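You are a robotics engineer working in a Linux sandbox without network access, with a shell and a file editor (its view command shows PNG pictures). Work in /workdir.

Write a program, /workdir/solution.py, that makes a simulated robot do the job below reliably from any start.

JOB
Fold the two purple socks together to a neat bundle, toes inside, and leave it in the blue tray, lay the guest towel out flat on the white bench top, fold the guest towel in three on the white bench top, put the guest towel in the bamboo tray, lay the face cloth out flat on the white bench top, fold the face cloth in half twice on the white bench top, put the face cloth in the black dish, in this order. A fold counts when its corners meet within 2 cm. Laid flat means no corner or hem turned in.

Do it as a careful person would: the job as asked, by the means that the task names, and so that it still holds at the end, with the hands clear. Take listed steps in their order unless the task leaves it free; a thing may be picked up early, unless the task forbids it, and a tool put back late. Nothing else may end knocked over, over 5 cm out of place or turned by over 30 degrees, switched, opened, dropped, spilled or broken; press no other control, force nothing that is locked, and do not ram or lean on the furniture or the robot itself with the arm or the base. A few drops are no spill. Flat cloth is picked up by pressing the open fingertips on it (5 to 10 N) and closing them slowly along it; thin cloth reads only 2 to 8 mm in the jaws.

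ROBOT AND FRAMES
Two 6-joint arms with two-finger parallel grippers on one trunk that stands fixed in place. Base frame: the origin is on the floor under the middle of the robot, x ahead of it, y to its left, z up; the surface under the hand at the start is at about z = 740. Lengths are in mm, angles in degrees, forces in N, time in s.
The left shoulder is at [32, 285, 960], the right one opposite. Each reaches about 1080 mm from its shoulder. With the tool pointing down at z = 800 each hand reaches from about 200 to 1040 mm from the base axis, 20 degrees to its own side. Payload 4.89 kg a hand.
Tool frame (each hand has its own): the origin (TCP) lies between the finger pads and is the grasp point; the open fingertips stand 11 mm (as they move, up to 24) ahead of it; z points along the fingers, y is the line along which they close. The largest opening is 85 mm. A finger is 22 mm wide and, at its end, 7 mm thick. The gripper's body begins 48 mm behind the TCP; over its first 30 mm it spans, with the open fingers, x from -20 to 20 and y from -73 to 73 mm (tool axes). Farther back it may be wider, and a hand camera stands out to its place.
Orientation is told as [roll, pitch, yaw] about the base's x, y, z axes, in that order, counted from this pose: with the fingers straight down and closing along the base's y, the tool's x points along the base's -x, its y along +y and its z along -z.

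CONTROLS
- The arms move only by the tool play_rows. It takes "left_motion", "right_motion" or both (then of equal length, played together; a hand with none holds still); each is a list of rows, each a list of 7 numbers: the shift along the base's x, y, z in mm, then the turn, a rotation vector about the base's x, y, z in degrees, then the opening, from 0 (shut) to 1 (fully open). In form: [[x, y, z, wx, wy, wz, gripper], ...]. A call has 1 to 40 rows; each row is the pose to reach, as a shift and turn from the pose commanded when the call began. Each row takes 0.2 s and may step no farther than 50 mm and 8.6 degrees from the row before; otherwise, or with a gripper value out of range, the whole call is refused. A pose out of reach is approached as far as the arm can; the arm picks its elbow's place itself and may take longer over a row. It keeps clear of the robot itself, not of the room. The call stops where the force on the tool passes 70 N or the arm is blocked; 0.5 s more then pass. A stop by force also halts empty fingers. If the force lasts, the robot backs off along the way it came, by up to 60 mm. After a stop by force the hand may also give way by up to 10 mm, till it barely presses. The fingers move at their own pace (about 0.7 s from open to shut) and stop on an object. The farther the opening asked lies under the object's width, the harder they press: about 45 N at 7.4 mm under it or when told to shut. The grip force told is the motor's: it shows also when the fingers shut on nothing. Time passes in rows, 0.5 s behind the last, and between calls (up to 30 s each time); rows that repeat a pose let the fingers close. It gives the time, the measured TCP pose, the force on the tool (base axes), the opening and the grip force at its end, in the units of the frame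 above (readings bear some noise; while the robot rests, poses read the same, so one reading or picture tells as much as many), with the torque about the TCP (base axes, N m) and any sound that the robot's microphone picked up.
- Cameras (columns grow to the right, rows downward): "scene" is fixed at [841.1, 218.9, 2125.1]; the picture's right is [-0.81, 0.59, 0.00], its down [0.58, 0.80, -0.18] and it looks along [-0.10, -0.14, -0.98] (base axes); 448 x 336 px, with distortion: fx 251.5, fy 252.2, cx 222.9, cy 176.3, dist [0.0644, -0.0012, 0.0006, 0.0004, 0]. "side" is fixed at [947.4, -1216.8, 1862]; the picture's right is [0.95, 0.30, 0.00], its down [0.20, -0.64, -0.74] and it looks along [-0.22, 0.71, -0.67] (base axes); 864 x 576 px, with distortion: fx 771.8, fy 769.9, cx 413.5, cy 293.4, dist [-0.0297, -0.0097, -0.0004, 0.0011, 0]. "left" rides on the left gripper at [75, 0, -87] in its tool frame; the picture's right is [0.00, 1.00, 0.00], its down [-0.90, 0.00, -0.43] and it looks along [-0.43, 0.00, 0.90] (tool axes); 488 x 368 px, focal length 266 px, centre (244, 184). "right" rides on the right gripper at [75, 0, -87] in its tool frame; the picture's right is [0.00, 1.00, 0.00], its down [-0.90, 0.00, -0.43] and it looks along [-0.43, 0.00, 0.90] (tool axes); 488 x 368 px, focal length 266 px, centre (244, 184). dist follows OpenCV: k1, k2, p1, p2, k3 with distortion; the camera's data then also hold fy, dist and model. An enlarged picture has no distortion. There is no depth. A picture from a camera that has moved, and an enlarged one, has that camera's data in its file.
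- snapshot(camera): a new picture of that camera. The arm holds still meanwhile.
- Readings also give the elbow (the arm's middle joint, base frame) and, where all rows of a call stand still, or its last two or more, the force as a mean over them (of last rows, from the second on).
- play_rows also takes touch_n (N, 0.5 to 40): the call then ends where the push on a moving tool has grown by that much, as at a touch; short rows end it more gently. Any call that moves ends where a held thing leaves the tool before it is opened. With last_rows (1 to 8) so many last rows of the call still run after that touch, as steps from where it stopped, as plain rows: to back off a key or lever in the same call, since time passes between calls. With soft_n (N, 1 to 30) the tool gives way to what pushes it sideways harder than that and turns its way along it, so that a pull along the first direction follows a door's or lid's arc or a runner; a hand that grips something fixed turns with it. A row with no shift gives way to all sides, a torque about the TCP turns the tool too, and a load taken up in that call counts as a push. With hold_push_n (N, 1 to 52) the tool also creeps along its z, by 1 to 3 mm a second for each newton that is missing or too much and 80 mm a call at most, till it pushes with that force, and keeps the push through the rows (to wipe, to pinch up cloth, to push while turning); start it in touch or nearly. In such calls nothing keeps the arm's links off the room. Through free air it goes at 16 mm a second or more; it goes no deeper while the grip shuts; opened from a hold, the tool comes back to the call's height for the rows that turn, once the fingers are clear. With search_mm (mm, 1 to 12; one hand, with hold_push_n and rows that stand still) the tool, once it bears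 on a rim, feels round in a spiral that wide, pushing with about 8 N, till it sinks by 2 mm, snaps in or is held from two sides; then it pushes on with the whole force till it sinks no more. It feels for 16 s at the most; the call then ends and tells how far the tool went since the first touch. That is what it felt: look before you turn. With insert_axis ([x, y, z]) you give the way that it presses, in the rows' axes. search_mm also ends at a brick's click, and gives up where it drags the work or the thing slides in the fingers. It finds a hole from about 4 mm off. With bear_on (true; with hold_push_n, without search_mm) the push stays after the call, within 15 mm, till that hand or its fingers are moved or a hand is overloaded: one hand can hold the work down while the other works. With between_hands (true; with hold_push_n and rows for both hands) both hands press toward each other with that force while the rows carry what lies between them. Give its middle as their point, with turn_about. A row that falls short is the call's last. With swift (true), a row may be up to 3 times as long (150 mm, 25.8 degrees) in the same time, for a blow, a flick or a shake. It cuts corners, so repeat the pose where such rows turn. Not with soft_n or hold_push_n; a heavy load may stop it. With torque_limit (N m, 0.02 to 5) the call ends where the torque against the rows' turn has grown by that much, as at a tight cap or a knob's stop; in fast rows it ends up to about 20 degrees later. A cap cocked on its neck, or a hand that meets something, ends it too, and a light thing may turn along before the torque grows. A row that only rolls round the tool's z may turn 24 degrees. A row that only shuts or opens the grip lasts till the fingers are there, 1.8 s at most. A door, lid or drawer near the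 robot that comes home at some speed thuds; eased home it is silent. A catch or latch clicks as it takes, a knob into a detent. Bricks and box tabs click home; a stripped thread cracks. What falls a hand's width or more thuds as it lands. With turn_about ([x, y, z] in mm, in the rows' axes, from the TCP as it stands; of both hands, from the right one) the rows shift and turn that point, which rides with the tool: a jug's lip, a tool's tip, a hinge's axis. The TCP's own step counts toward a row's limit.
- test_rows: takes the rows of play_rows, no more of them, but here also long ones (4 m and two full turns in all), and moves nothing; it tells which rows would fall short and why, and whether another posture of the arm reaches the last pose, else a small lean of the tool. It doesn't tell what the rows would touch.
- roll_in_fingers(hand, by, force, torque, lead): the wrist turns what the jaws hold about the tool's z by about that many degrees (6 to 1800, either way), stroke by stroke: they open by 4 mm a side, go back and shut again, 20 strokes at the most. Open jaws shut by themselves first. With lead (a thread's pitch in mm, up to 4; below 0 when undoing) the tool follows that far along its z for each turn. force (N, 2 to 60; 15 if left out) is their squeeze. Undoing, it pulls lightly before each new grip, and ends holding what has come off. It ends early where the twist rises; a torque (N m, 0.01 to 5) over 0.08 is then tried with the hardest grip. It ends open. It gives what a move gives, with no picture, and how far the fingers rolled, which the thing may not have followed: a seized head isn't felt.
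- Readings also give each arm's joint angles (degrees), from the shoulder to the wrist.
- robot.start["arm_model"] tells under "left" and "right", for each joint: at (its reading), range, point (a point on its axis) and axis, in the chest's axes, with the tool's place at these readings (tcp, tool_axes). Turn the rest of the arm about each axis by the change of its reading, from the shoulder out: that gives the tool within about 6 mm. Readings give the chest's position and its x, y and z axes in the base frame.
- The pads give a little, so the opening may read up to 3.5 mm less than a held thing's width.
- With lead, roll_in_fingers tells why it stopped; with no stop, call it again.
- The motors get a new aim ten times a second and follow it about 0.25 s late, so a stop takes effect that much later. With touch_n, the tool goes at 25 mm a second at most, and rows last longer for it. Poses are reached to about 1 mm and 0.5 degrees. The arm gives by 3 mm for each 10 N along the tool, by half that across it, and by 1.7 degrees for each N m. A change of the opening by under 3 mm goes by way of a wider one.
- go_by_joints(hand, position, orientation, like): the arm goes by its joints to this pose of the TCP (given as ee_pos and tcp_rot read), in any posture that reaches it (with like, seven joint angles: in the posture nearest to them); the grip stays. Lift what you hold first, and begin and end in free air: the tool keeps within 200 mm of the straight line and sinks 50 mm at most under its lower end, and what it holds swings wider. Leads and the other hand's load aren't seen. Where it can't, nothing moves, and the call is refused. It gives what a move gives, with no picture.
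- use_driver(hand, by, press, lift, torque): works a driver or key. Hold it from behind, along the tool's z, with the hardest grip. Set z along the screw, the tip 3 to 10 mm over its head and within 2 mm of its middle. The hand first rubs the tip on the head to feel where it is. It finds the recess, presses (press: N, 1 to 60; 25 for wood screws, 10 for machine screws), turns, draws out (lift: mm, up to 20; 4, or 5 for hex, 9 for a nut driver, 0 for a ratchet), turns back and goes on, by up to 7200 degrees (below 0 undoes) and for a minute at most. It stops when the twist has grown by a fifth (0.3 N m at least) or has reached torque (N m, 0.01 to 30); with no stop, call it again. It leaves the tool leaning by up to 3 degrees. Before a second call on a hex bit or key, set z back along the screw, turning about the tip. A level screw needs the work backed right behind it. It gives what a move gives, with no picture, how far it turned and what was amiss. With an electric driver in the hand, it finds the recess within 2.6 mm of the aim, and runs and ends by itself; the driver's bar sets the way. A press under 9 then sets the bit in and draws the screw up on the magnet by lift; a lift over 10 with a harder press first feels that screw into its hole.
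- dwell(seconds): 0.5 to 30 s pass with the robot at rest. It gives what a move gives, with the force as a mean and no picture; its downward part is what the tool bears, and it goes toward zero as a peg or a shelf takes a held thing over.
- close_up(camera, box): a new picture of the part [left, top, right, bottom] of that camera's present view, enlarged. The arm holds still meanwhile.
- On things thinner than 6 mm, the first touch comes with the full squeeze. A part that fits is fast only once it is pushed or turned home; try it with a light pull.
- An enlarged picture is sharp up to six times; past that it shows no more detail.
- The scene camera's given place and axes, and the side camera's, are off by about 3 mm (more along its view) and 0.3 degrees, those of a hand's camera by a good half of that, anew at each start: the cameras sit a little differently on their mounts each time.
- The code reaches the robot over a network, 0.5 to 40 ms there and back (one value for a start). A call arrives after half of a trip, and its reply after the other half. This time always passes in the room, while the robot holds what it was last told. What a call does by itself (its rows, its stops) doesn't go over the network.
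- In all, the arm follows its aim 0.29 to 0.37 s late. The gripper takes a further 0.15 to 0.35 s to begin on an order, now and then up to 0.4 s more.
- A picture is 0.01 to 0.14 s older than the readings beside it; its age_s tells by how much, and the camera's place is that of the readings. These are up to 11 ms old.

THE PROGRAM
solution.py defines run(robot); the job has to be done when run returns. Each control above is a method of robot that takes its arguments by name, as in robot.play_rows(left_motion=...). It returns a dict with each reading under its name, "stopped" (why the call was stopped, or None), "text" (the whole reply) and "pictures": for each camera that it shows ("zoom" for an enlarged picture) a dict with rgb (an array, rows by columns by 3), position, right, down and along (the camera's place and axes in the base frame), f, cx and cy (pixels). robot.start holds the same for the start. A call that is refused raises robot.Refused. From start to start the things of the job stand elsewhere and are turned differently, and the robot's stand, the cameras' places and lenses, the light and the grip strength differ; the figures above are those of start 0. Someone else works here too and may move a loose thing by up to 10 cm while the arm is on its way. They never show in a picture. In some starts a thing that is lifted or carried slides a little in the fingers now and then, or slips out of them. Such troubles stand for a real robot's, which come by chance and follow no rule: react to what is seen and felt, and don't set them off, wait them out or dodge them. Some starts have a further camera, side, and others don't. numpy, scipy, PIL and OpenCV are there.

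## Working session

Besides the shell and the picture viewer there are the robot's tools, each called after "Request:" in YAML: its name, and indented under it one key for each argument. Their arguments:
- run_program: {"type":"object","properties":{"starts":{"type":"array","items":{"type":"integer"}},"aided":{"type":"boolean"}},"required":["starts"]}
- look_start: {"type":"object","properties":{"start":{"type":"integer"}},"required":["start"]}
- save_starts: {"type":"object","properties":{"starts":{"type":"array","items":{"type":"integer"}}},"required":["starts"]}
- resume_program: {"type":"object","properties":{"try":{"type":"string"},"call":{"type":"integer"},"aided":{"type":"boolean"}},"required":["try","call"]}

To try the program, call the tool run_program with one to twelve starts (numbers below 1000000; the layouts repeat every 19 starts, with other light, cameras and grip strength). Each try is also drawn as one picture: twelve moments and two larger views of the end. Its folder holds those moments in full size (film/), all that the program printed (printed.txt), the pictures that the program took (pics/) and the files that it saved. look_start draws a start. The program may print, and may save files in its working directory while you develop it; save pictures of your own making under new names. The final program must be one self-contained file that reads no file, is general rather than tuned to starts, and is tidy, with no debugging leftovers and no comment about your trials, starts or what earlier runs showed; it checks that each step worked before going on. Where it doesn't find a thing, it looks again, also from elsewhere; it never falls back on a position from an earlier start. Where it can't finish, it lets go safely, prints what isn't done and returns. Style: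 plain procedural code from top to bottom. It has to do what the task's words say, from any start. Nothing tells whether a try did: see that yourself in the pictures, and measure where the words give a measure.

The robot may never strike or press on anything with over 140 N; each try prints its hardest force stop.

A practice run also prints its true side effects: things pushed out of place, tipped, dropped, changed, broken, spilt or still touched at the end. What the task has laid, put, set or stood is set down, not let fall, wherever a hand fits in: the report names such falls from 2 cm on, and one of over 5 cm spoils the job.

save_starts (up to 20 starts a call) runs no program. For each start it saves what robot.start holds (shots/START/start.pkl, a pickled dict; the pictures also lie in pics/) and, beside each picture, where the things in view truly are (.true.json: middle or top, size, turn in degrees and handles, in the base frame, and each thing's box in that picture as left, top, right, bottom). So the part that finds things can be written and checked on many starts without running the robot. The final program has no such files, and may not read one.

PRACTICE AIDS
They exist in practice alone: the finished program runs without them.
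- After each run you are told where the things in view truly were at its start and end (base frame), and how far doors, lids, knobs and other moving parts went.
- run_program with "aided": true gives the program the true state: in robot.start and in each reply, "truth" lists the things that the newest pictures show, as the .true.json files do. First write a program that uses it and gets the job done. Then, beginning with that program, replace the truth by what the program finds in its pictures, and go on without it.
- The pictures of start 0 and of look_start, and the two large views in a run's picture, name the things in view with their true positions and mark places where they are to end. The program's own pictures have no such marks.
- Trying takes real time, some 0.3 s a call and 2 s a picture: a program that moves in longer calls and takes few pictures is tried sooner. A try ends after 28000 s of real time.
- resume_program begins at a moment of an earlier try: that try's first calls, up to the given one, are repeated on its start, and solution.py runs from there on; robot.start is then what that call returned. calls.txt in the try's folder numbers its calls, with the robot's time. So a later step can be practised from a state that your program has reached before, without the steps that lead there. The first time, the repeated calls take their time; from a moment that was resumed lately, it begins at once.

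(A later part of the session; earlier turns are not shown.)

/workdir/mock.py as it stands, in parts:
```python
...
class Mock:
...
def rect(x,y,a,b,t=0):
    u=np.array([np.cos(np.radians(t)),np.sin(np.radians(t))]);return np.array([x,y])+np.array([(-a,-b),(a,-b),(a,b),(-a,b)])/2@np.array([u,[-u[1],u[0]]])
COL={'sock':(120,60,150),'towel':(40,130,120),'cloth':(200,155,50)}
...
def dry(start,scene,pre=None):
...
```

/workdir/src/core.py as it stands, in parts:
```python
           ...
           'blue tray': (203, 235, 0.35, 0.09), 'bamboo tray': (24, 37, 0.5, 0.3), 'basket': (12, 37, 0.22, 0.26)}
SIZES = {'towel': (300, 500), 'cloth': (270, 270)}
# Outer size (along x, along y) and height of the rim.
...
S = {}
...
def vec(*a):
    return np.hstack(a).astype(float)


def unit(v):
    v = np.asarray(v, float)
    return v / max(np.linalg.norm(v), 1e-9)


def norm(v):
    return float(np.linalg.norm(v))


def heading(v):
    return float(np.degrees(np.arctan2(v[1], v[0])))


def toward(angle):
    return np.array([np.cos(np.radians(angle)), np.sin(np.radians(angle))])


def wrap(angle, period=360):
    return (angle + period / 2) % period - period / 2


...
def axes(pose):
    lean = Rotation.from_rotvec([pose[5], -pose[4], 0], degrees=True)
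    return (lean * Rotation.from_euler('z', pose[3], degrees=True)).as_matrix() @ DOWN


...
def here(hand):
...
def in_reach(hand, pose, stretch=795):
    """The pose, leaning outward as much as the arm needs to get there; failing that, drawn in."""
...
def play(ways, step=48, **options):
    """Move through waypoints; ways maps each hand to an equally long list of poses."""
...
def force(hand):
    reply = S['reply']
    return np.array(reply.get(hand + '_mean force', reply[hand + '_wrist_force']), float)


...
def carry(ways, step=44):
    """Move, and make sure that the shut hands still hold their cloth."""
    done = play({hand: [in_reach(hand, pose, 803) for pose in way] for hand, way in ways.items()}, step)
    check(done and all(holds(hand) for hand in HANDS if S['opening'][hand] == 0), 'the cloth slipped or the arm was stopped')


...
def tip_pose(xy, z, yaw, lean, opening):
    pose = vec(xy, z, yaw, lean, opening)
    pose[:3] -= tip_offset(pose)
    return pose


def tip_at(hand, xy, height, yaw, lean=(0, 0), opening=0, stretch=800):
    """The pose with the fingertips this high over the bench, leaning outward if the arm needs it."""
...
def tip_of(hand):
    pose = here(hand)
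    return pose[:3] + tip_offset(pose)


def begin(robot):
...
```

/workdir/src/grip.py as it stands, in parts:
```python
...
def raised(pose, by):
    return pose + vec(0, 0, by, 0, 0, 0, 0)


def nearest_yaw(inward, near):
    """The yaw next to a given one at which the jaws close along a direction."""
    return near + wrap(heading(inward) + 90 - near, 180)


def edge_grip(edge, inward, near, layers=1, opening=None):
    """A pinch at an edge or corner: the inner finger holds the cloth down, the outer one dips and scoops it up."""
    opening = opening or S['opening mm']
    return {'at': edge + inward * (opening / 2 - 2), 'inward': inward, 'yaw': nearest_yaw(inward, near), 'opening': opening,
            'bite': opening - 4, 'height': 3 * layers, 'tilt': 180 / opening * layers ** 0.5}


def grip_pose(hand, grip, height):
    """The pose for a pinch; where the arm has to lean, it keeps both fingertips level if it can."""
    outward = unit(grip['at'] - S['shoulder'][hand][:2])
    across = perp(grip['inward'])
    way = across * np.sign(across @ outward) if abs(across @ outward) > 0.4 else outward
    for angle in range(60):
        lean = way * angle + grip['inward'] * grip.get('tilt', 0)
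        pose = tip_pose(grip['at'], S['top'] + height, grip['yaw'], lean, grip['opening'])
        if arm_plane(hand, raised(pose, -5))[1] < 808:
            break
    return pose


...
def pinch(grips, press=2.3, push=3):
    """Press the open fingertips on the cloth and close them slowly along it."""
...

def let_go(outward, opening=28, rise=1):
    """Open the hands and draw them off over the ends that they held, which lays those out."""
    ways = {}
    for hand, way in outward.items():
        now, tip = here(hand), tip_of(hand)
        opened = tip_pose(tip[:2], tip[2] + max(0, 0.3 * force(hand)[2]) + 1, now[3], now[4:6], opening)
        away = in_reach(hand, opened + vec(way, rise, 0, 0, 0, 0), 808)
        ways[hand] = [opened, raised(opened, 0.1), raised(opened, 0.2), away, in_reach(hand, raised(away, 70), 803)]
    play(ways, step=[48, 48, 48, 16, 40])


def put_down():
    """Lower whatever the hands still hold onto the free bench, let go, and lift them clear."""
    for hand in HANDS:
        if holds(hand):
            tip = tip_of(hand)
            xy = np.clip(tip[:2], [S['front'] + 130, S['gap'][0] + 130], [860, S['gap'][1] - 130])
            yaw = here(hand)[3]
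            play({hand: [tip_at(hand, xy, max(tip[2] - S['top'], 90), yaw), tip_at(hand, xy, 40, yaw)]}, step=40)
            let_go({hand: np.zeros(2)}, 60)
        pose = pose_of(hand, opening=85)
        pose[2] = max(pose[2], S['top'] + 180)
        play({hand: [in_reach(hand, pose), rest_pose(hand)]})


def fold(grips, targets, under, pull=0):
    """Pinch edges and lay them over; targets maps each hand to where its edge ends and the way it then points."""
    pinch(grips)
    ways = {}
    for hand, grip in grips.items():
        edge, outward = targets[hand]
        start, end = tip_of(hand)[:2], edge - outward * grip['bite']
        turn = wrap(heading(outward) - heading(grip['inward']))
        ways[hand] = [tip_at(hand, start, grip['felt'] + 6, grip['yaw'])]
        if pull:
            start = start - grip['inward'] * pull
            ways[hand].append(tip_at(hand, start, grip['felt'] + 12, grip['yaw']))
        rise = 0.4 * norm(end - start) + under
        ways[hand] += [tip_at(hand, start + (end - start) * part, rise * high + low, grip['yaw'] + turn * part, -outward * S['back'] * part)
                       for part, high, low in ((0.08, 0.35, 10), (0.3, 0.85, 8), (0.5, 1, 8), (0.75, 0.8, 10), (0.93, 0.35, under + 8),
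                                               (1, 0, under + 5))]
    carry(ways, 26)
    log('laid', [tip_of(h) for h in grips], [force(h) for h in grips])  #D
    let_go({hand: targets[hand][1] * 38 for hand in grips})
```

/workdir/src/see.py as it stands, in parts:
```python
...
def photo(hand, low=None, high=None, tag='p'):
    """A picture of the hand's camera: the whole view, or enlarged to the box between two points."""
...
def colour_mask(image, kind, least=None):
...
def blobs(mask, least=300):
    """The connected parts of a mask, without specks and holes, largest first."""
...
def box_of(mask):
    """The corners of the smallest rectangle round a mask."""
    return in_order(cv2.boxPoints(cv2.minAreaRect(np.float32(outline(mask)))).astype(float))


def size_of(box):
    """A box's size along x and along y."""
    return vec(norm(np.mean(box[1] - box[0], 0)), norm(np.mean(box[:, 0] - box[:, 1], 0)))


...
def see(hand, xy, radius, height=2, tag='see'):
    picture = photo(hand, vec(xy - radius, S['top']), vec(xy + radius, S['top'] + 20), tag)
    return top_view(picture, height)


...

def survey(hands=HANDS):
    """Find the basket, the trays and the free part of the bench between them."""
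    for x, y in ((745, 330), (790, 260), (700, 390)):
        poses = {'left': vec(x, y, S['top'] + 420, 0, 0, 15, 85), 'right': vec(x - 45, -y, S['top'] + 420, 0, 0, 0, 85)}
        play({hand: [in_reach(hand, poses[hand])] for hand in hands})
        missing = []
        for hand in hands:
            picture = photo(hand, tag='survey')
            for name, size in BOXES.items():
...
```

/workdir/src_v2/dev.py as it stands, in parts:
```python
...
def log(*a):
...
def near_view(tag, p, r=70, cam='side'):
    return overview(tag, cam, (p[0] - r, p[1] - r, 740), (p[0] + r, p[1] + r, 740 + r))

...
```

View /workdir/v/a.png

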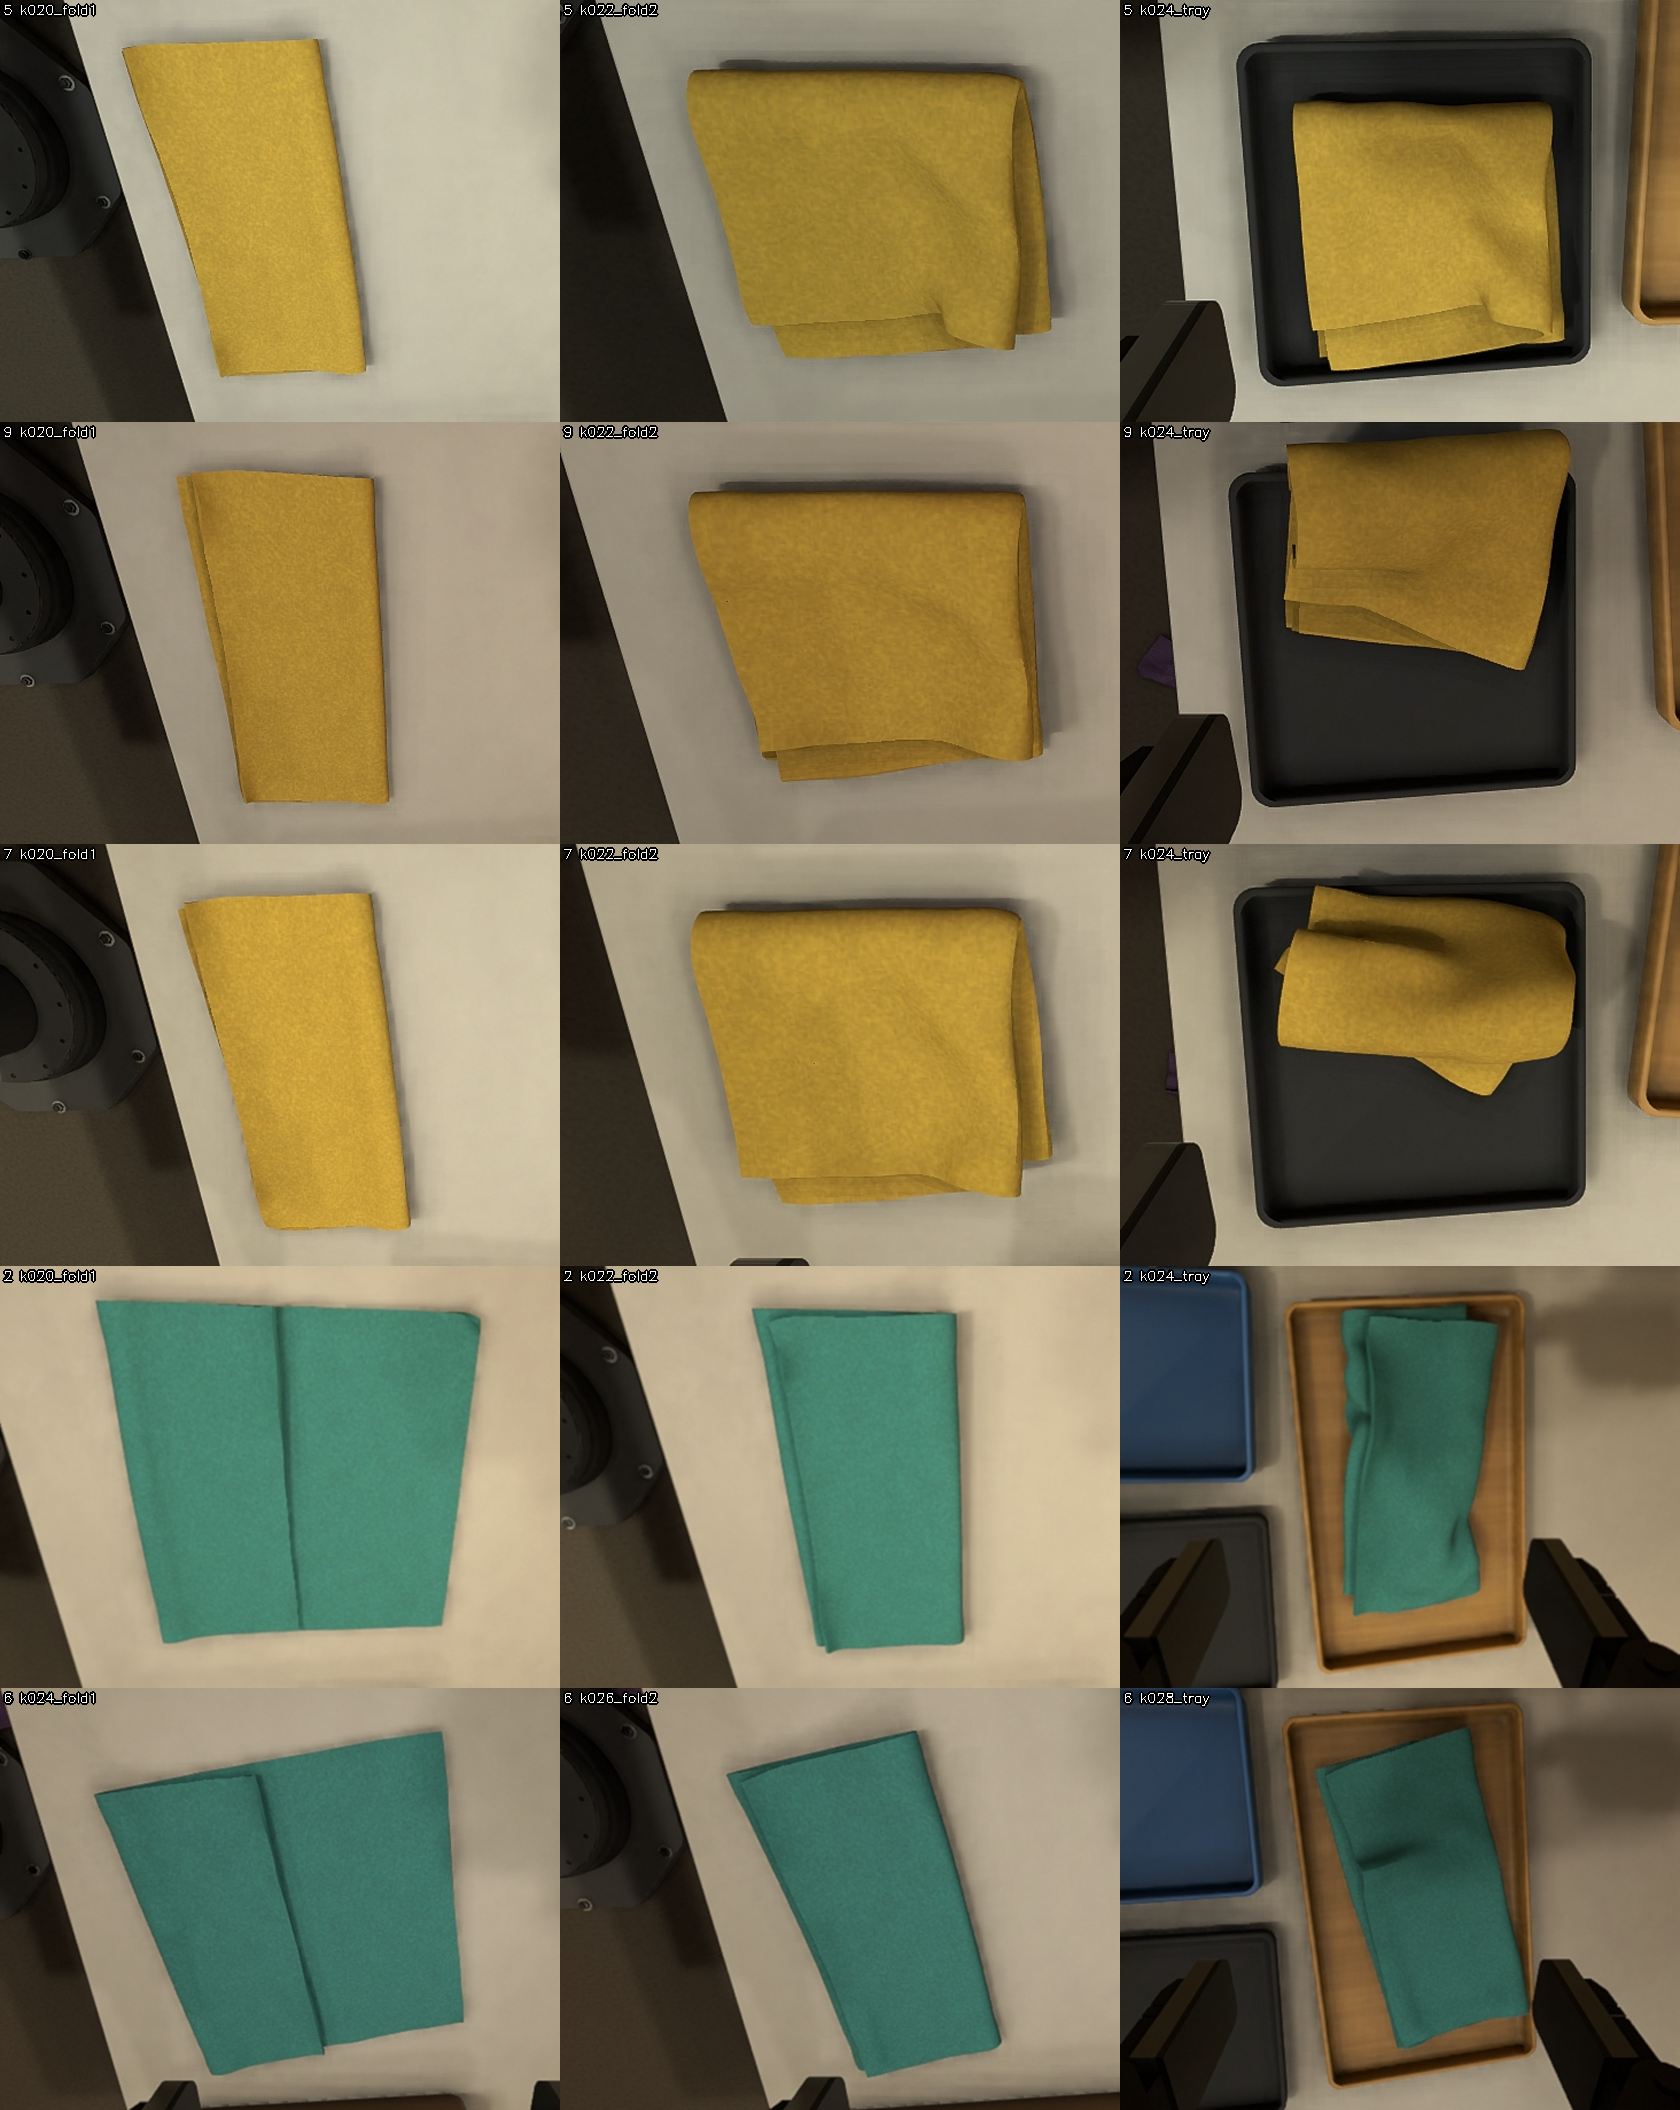

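```bash
cd /workdir; for s in 5 7 9; do grep -n "BOX fold1" runs/007_start$s/log.txt | cut -c1-30; done; awk 'NR>=80 && NR<=84' runs/007_start5/calls.txt | cut -c1-150; echo; awk 'NR>=77 && NR<=81' runs/007_start7/calls.txt | cut -c1-150; echo; awk 'NR>=80 && NR<=84' runs/007_start9/calls.txt | cut -c1-150
python - <<'E'
p='/workdir/src/core.py';t=open(p).read()
t=t.replace("SIZES = {'towel': (300, 500), 'cloth': (270, 270)}","SIZES = {'towel': (280, 420), 'cloth': (270, 270)}")
open(p,'w').write(t)
p='/workdir/src/see.py';t=open(p).read()
t=t.replace('''def survey(hands''','''def look_over(kind, xy, radius, tag='over'):
    """A look from straight above a point, for things that stand high; their mask, or None."""
    pose = vec(xy[0], xy[1] - 44, S['top'] + 270, -90, 0, 18, 85)
    for _ in range(2):
        pose = in_reach('left', pose)
        pose[:2] += xy - (pose[:3] + axes(pose) @ [75, 0, -87])[:2]
    play({'left': [in_reach('left', pose)], 'right': [rest_pose('right')]})
    S['view'] = see('left', xy, radius, 10, tag)
    parts = blobs(colour_mask(S['view'], kind), 1500)
    return parts[0] if parts else None


def survey(hands''')
open(p,'w').write(t)
p='/workdir/src/grip.py';t=open(p).read()
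t=t.replace("lean = way * angle + grip['inward'] * grip.get('tilt', 0)","lean = way * angle + grip['inward'] * grip.get('tilt', 0) + grip.get('lean', 0)")
a=t.index('def let_go');b=t.index('def put_down')
t=t[:a]+'''def let_go(outward, opening=28, rise=1):
    """Open the hands and draw them off over the ends that they held, which lays those out."""
    ways = {}
    for hand, way in outward.items():
        now, tip = here(hand), tip_of(hand)
        opened = tip_pose(tip[:2], tip[2] + max(0, 0.3 * force(hand)[2]) + 1, now[3], now[4:6], opening)
        away = in_reach(hand, opened + vec(way, rise, 0, 0, 0, 0), 808)
        ways[hand] = [opened, raised(opened, 0.1), raised(opened, 0.2), away, in_reach(hand, raised(away, 70), 803)]
    if S.get('peek'): play({h: w[:3] for h, w in ways.items()}); peek('open'); play({h: w[3:4] for h, w in ways.items()}, 16); peek('wiped'); play({h: w[4:] for h, w in ways.items()}); return  #D
    play(ways, step=[48, 48, 48, 16, 40])


'''+t[b:]
a=t.index('def fold(')
t=t[:a]+'''def fold(grips, targets, under, pull=0):
    """Pinch edges and lay them over; targets maps each hand to where its edge ends and the way it then points."""
    pinch(grips)
    if S.get('peek'): peek('pinched')  #D
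    ways = {}
    for hand, grip in grips.items():
        edge, outward = targets[hand]
        start, end, lean = tip_of(hand)[:2], edge - outward * grip['bite'], grip.get('lean', np.zeros(2))
        turn = wrap(heading(outward) - heading(grip['inward']))
        ways[hand] = [tip_at(hand, start, grip['felt'] + 6, grip['yaw'], lean)]
        if pull:
            start = start - grip['inward'] * pull
            ways[hand].append(tip_at(hand, start, grip['felt'] + 12, grip['yaw'], lean))
        rise = 0.4 * norm(end - start) + grip['height']
        ways[hand] += [tip_at(hand, start + (end - start) * part, rise * high + low, grip['yaw'] + turn * part, lean - outward * S['back'] * part)
                       for part, high, low in ((0.08, 0.35, 10), (0.3, 0.85, 8), (0.5, 1, 8), (0.75, 0.8, 10), (0.93, 0.3, under + 8),
                                               (1, 0, under + 5))]
    carry(ways, 26)
    log('laid', [tip_of(h) for h in grips], [force(h) for h in grips])  #D
    if S.get('peek'): peek('laid')  #D
    let_go({hand: targets[hand][1] * 38 for hand in grips}, S.get('release', 28))


'''
open(p,'w').write(t)
E
cat > src/e5.py <<'E'
def peek(tag):
    if S['peek'] == 'side': return near_view(tag, tip_of('left')[:2] + [-30, 20], 110)
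    t = tip_of('left')
    photo('right', vec(t[0] - 60, min(t[1] - 50, S['ymid'] - 40), 740), vec(t[0] + 30, max(t[1] + 50, S['ymid'] + 40), 810), tag)

def run(robot):
    global rest_pose
    begin(robot)
    t0 = robot.start['time_s']
    v = VARIANTS[int(np.argmin([abs(t0 - t) for t in (162, 179, 184)]))]
    S.update({'opening mm': 36, 'back': 22, 'release': 28, 'under': 8, 'thick': 36, 'share': 0.5, 'two': 0, 'bite': 32, 'stow': 1, 'sopen': 55, 'sthick': 40, 'sz': 22}); S.update(v)
    log(t0, v)
    survey()
    box = box_of(look_over('cloth', vec(690, 5), vec(100, 165), 'fold1'))
    log('BOX', box, size_of(box))
    S['ymid'] = box[..., 1].mean()
    inward = unit(np.mean(box[:, 1] - box[:, 0], 0))
    old = rest_pose
    try:
        if S['two']:
            S['peek'] = 'side'
            along = unit(box[1, 0] - box[0, 0])
            grips, targets = {}, {}
            for hand, k in (('left', 1), ('right', 0)):
                inset = along * 20 * (1 - 2 * k)
                grips[hand] = dict(edge_grip(box[k, 0] + inset, inward, -180 * k, 2, S['thick']), lean=along * (20 if k == 0 else -8), bite=S['bite'])
                targets[hand] = box[k, 1] + inset, inward
            fold(grips, targets, S['under'])
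        else:
            S['peek'] = 'right'
            rest_pose = lambda h: old(h) if h == 'left' else vec(470, S['ymid'] - 20, 775, 180, 88, 0, 85)
            play({'right': [vec(480, -250, 950, 90, 30, 0, 85), vec(450, -150, 850, 180, 60, 0, 85), rest_pose('right')]})
            left, right = box[0] * (1 - S['share']) + box[1] * S['share']
            fold({'left': dict(edge_grip(left, inward, 0, 2, S['thick']), bite=S['bite'])}, {'left': (right, inward)}, S['under'])
        edge = box[:, 1].mean(0)
        mask = look_over('cloth', edge + [0, 10], vec(95, 150), 'fold2')
        if not S['two']: photo('right', vec(620, -150, 740), vec(720, 20, 790), 'profile')
        box = box_of(mask)
        log('BOX', box, size_of(box))
        S['peek'] = 0
        if not S['two']: play({'right': [vec(450, -150, 850, 180, 60, 0, 85), vec(480, -250, 950, 90, 30, 0, 85)]})
        rest_pose = old
        if S['stow']:
            tray = S['black dish']
            ends = box.mean(0)
            grip = edge_grip(ends[0], unit(ends[1] - ends[0]), 0, 4, S['sthick'])
            pinch({'left': grip})
            along = toward(tray['turn'] + 90)
            goal, tip, yaw = tray['middle'] + along * 50, tip_of('left')[:2], nearest_yaw(along, 0)
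            points = [(tip, 25, grip['yaw']), (goal - along * 250, 70, yaw), (goal - along * 55, 70, yaw), (goal - along * 15, 36, yaw), (goal, S['sz'], yaw)]
            carry({'left': [tip_at('left', *p) for p in points]}, 28)
            log('in tray', tip_of('left'), force('left'))
            S['peek'] = 'side'; peek('in')
            let_go({'left': along * 5}, S['sopen'], 25)
            look_over('cloth', tray['middle'] - [0, 60], vec(100, 160), 'tray')
    except Retry as e:
        log('END', e)

E
cat > src/v5.py <<'E'
VARIANTS = [dict(two=1, under=14, release=40), dict(under=22, release=45, back=30), dict(under=8, release=45, back=40, share=0.45)]
E
python build.py core see grip socks flat folds dev e5 v5
cat > d5.py <<'E'
from mock import *
import mock
def scene(g,w):
    import inspect
    f=[f for f in inspect.stack() if f.function=='look_over']
    tag=f[0].frame.f_locals['tag'] if f else 'fold1'
    return [({'fold1':rect(690,10,135,270),'fold2':rect(690,-57,135,135),'tray':rect(708,313,135,135)}[tag],4,COL['cloth'])]
for t in (162,179):
    init=Mock.__init__
    def i2(s,*a,t=t,init=init): init(s,*a);s.start['time_s']=t
    Mock.__init__=i2;dry(5,scene);Mock.__init__=init;print(open('/tmp/dry/log.txt').read()[-300:])
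E
python d5.py
```

```text
39:179s/1095: BOX fold1 [[[605
40:162s/1121: BOX fold1 [[[613
40:184s/1239: BOX fold1 [[[637
80 178.6 s snapshot
81 178.7 s close_up
82 182.1 s play_rows
83 183.6 s play_rows
84 185.7 s play_rows

77 161.9 s snapshot
78 162.0 s close_up
79 165.6 s play_rows
80 167.1 s play_rows
81 169.7 s play_rows

80 183.6 s snapshot
81 183.7 s close_up
82 187.2 s play_rows
83 188.7 s play_rows
84 190.8 s play_rows
  ! ('fold>pinch', 'arms w2 w3') 20
sim s 38 calls 31
1.0, 759.0]] [[0.0, 0.0, 0.0], [0.0, 0.0, 0.0]]
21s/4: BOX [[[623.0, -24.0], [623.0, -125.0]], [[757.0, -24.0], [757.0, -125.0]]] [134.0, 101.0]
26s/5: touch left [690.0, -42.0, 742.8] 2.5 felt 3.5 lean [-0.0, -9.0]
28s/5: PINCH left f 0.0 w 4 40
32s/6: in tray [708.0, 363.0, 762.0] [0.0, 0.0, 0.0]

  ! ('', 'right reach') -14
  ! ('fold>pinch', 'right reach') -14
  ! ('fold', 'arms elbow2 elbow2') -20
  ! ('fold>let_go', 'arms elbow2 elbow2') -33
  ! ('look_over', 'right reach') -14
  ! ('look_over', 'arms elbow2 elbow2') -24
  ! ('', 'arms elbow2 elbow2') 9
sim s 47 calls 34
 laid [[690.0, -91.0, 767.0]] [[0.0, 0.0, 0.0]]
27s/4: BOX [[[623.0, -24.0], [623.0, -125.0]], [[757.0, -24.0], [757.0, -125.0]]] [134.0, 101.0]
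35s/5: touch left [690.0, -42.0, 742.8] 2.5 felt 3.5 lean [-0.0, -9.0]
37s/5: PINCH left f 0.0 w 4 40
41s/5: in tray [708.0, 363.0, 762.0] [0.0, 0.0, 0.0]
```

```bash
cd /workdir; ls; ls src; wc -l src/*.py; cat build.py; cat src/core.py
```

```text
build.py
d3.py
d4.py
d5.py
kin.py
lab.py
lg.sh
mock.py
mont.py
pics
runs
shots
solution.py
src
src_v1
src_v2
start0
t_survey.py
tools.py
tri.py
v
vs.py
core.py
core0.py
dev.py
e1.py
e2.py
e3.py
e4.py
e5.py
flat.py
folds.py
grip.py
see.py
socks.py
v5.py
  221 src/core.py
   51 src/core0.py
   48 src/dev.py
   75 src/e1.py
   24 src/e2.py
   33 src/e3.py
   40 src/e4.py
   58 src/e5.py
  218 src/flat.py
   75 src/folds.py
  111 src/grip.py
  286 src/see.py
  107 src/socks.py
    1 src/v5.py
 1348 total
import sys,pickle
ids={}
for s in range(19):
    p=pickle.load(open(f'/workdir/shots/{s}/start.pkl','rb'))['left_ee_pos'];ids[f'{p[0]:.0f},{p[1]:.0f}']=s
t=''.join(open(f'/workdir/src/{n}.py').read() for n in sys.argv[1:]).replace('__IDS__',repr(ids))
compile(t,'s','exec');open('/workdir/solution.py','w').write(t)
import time  #D
import cv2
import numpy as np
from scipy.ndimage import gaussian_filter1d, maximum_filter1d
from scipy.spatial.transform import Rotation

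HANDS = ('left', 'right')
SIDE = {'left': 1, 'right': -1}
OTHER = {'left': 'right', 'right': 'left'}
MOST_LEAN = 44
DOWN = np.diag([-1.0, 1.0, -1.0])
MAP_X, MAP_Y, MAP_SHAPE = 450, -650, (800, 1350)
# Hue range, least saturation and least brightness, after white balance on the bench top.
COLOURS = {'sock': (255, 325, 0.17, 0.09), 'towel': (150, 200, 0.2, 0.09), 'cloth': (37.5, 60, 0.35, 0.09),
           'blue tray': (203, 235, 0.35, 0.09), 'bamboo tray': (24, 37, 0.5, 0.3), 'basket': (12, 37, 0.22, 0.26)}
SIZES = {'towel': (280, 420), 'cloth': (270, 270)}
# Outer size (along x, along y) and height of the rim.
BOXES = {'basket': (335, 300, 65), 'blue tray': (170, 170, 32), 'bamboo tray': (210, 340, 26), 'black dish': (180, 180, 22)}
# A flat sock: the toe at the lower x, the heel at the higher y.
SOCK = np.array([(-191, -65), (-184, -71), (-136, -80), (-30, -19), (22, -19), (159, -80), (193, -10), (30, 72),
                 (-5, 80), (-40, 73), (-180, -7), (-194, -56)], float)
S = {}


class Retry(Exception):
    """A step did not work: let go, look again and repeat it."""


def check(good, trouble):
    if not good:
        raise Retry(trouble)


# ---------------------------------------------------------------- geometry

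def vec(*a):
    return np.hstack(a).astype(float)


def unit(v):
    v = np.asarray(v, float)
    return v / max(np.linalg.norm(v), 1e-9)


def norm(v):
    return float(np.linalg.norm(v))


def heading(v):
    return float(np.degrees(np.arctan2(v[1], v[0])))


def toward(angle):
    return np.array([np.cos(np.radians(angle)), np.sin(np.radians(angle))])


def wrap(angle, period=360):
    return (angle + period / 2) % period - period / 2


def perp(v):
    return np.array([-v[1], v[0]])


# ---------------------------------------------------------------- arms
# A pose is [x, y, z, yaw, lean x, lean y, opening in mm]. The lean is the way
# the fingers point off the vertical, in degrees.

def axes(pose):
    lean = Rotation.from_rotvec([pose[5], -pose[4], 0], degrees=True)
    return (lean * Rotation.from_euler('z', pose[3], degrees=True)).as_matrix() @ DOWN


def keep(reply):
    S['reply'] = reply
    if reply.get('truth'): S['truth'] = reply['truth']  #D
    return reply


def here(hand):
    reply = S['reply']
    turn = Rotation.from_euler('xyz', reply[hand + '_tcp_rot'], degrees=True)
    z = turn.apply([0, 0, -1])
    lean = unit(z[:2]) * np.degrees(np.arccos(np.clip(-z[2], -1, 1)))
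    yaw = heading((Rotation.from_rotvec([-lean[1], lean[0], 0], degrees=True) * turn).apply([1, 0, 0]))
    joints = reply[hand + '_joint angles']
    near = SIDE[hand] * (joints[6] - joints[0])
    return vec(reply[hand + '_ee_pos'], near + wrap(yaw - near), lean, S['opening'][hand])


def arm_plane(hand, pose):
    """Heading of the arm's plane, and how far the arm is stretched, at a pose."""
    z = axes(pose)[:, 2]
    wrist = pose[:3] - 242 * z - S['shoulder'][hand]
    angle = heading(wrist) + SIDE[hand] * np.degrees(np.arcsin(134 / max(norm(wrist[:2]), 140)))
    across = vec(perp(toward(angle)), 0)
    wrist = wrist - across * (wrist @ across) - 100 * unit(np.cross(z, across))
    return angle, norm(wrist)


def in_reach(hand, pose, stretch=795):
    """The pose, leaning outward as much as the arm needs to get there; failing that, drawn in."""
    pose = np.array(pose, float)
    outward = unit(pose[:2] - S['shoulder'][hand][:2])
    for _ in range(300):
        if arm_plane(hand, pose)[1] <= stretch:
            break
        if norm(pose[4:6]) < MOST_LEAN:
            pose[4:6] += outward
        else:
            pose[:2] -= outward
    return pose


def pose_of(hand, xy=None, z=None, yaw=None, lean=None, opening=None, base=None):
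    pose = here(hand) if base is None else np.array(base, float)
    for where, value in ((slice(0, 2), xy), (2, z), (3, yaw), (slice(4, 6), lean), (6, opening)):
        if value is not None:
            pose[where] = value
    return pose


def play(ways, step=48, **options):
    """Move through waypoints; ways maps each hand to an equally long list of poses."""
    base = {h: here(h) for h in ways}
    last, rows = dict(base), []
    for i in range(len(next(iter(ways.values())))):
        goal = {h: np.array(ways[h][i], float) for h in ways}
        stride = step[i] if isinstance(step, (list, tuple)) else step
        turn = 23 if options.get('swift') else 8
        count = max(int(np.ceil(max(norm(goal[h][:3] - last[h][:3]) / stride,
                                    norm(goal[h][3:6] - last[h][3:6]) / turn, 1))) for h in ways)
        for k in range(1, count + 1):
            rows.append({h: last[h] + (goal[h] - last[h]) * k / count for h in ways})
        last = goal
    while rows:
        motion, part = {h + '_motion': [] for h in ways}, []
        for row in rows[:40]:
            turns = {h: Rotation.from_matrix(axes(row[h]) @ axes(base[h]).T).as_rotvec(degrees=True) for h in ways}
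            if part and max(map(norm, turns.values())) > 150:
                break
            part.append(row)
            for h in ways:
                opening = np.clip(row[h][6] / 85, 0, 1)
                motion[h + '_motion'].append(vec(row[h][:3] - base[h][:3], turns[h], opening).tolist())
        reply = keep(S['robot'].play_rows(**motion, **options))
        base, rows = part[-1], rows[len(part):]
        for h in ways:
            S['opening'][h] = base[h][6]
        if reply['stopped']:
            if not options.get('touch_n') or 'as much as' not in reply['stopped']: log('   STOP', reply['stopped'])  #D
            return False
    return True


def move(hand, step=48, **change):
    return play({hand: [in_reach(hand, pose_of(hand, **change))]}, step)


def force(hand):
    reply = S['reply']
    return np.array(reply.get(hand + '_mean force', reply[hand + '_wrist_force']), float)


def width(hand):
    return S['reply'][hand + '_width']


def holds(hand):
    return S['opening'][hand] == 0 and width(hand) > 1.2


def carry(ways, step=44):
    """Move, and make sure that the shut hands still hold their cloth."""
    done = play({hand: [in_reach(hand, pose, 803) for pose in way] for hand, way in ways.items()}, step)
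    check(done and all(holds(hand) for hand in HANDS if S['opening'][hand] == 0), 'the cloth slipped or the arm was stopped')


def tip_length(opening):
    return 24 - 57 * (1 - np.sqrt(1 - (opening / 114 - 0.087) ** 2))


def tip_offset(pose):
    """From the TCP to the middle between the fingertips, at the height of their lowest edge."""
    frame = axes(pose)
    offset = frame[:, 2] * tip_length(pose[6])
    offset[2] -= 9 * abs(frame[2, 0]) + (pose[6] / 2 + 5) * abs(frame[2, 1])
    return offset


def tip_pose(xy, z, yaw, lean, opening):
    pose = vec(xy, z, yaw, lean, opening)
    pose[:3] -= tip_offset(pose)
    return pose


def tip_at(hand, xy, height, yaw, lean=(0, 0), opening=0, stretch=800):
    """The pose with the fingertips this high over the bench, leaning outward if the arm needs it."""
    lean, outward = vec(lean), unit(vec(xy) - S['shoulder'][hand][:2])
    pose = tip_pose(xy, S['top'] + height, yaw, lean, opening)
    while arm_plane(hand, pose)[1] > stretch and norm(lean) < MOST_LEAN:
        lean = lean + outward
        pose = tip_pose(xy, S['top'] + height, yaw, lean, opening)
    return pose


def tip_of(hand):
    pose = here(hand)
    return pose[:3] + tip_offset(pose)


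def begin(robot):
    S['robot'] = robot
    keep(robot.start)
    S['t0'] = time.time()  #D
    S['opening'] = {h: 0.0 if robot.start[h + '_grasp_force'] > 10 else robot.start[h + '_width'] for h in HANDS}
    S['shoulder'] = {h: vec(60, 420 * SIDE[h], 960) for h in HANDS}
    S['top'] = 740.0
    S['white'] = {}
```

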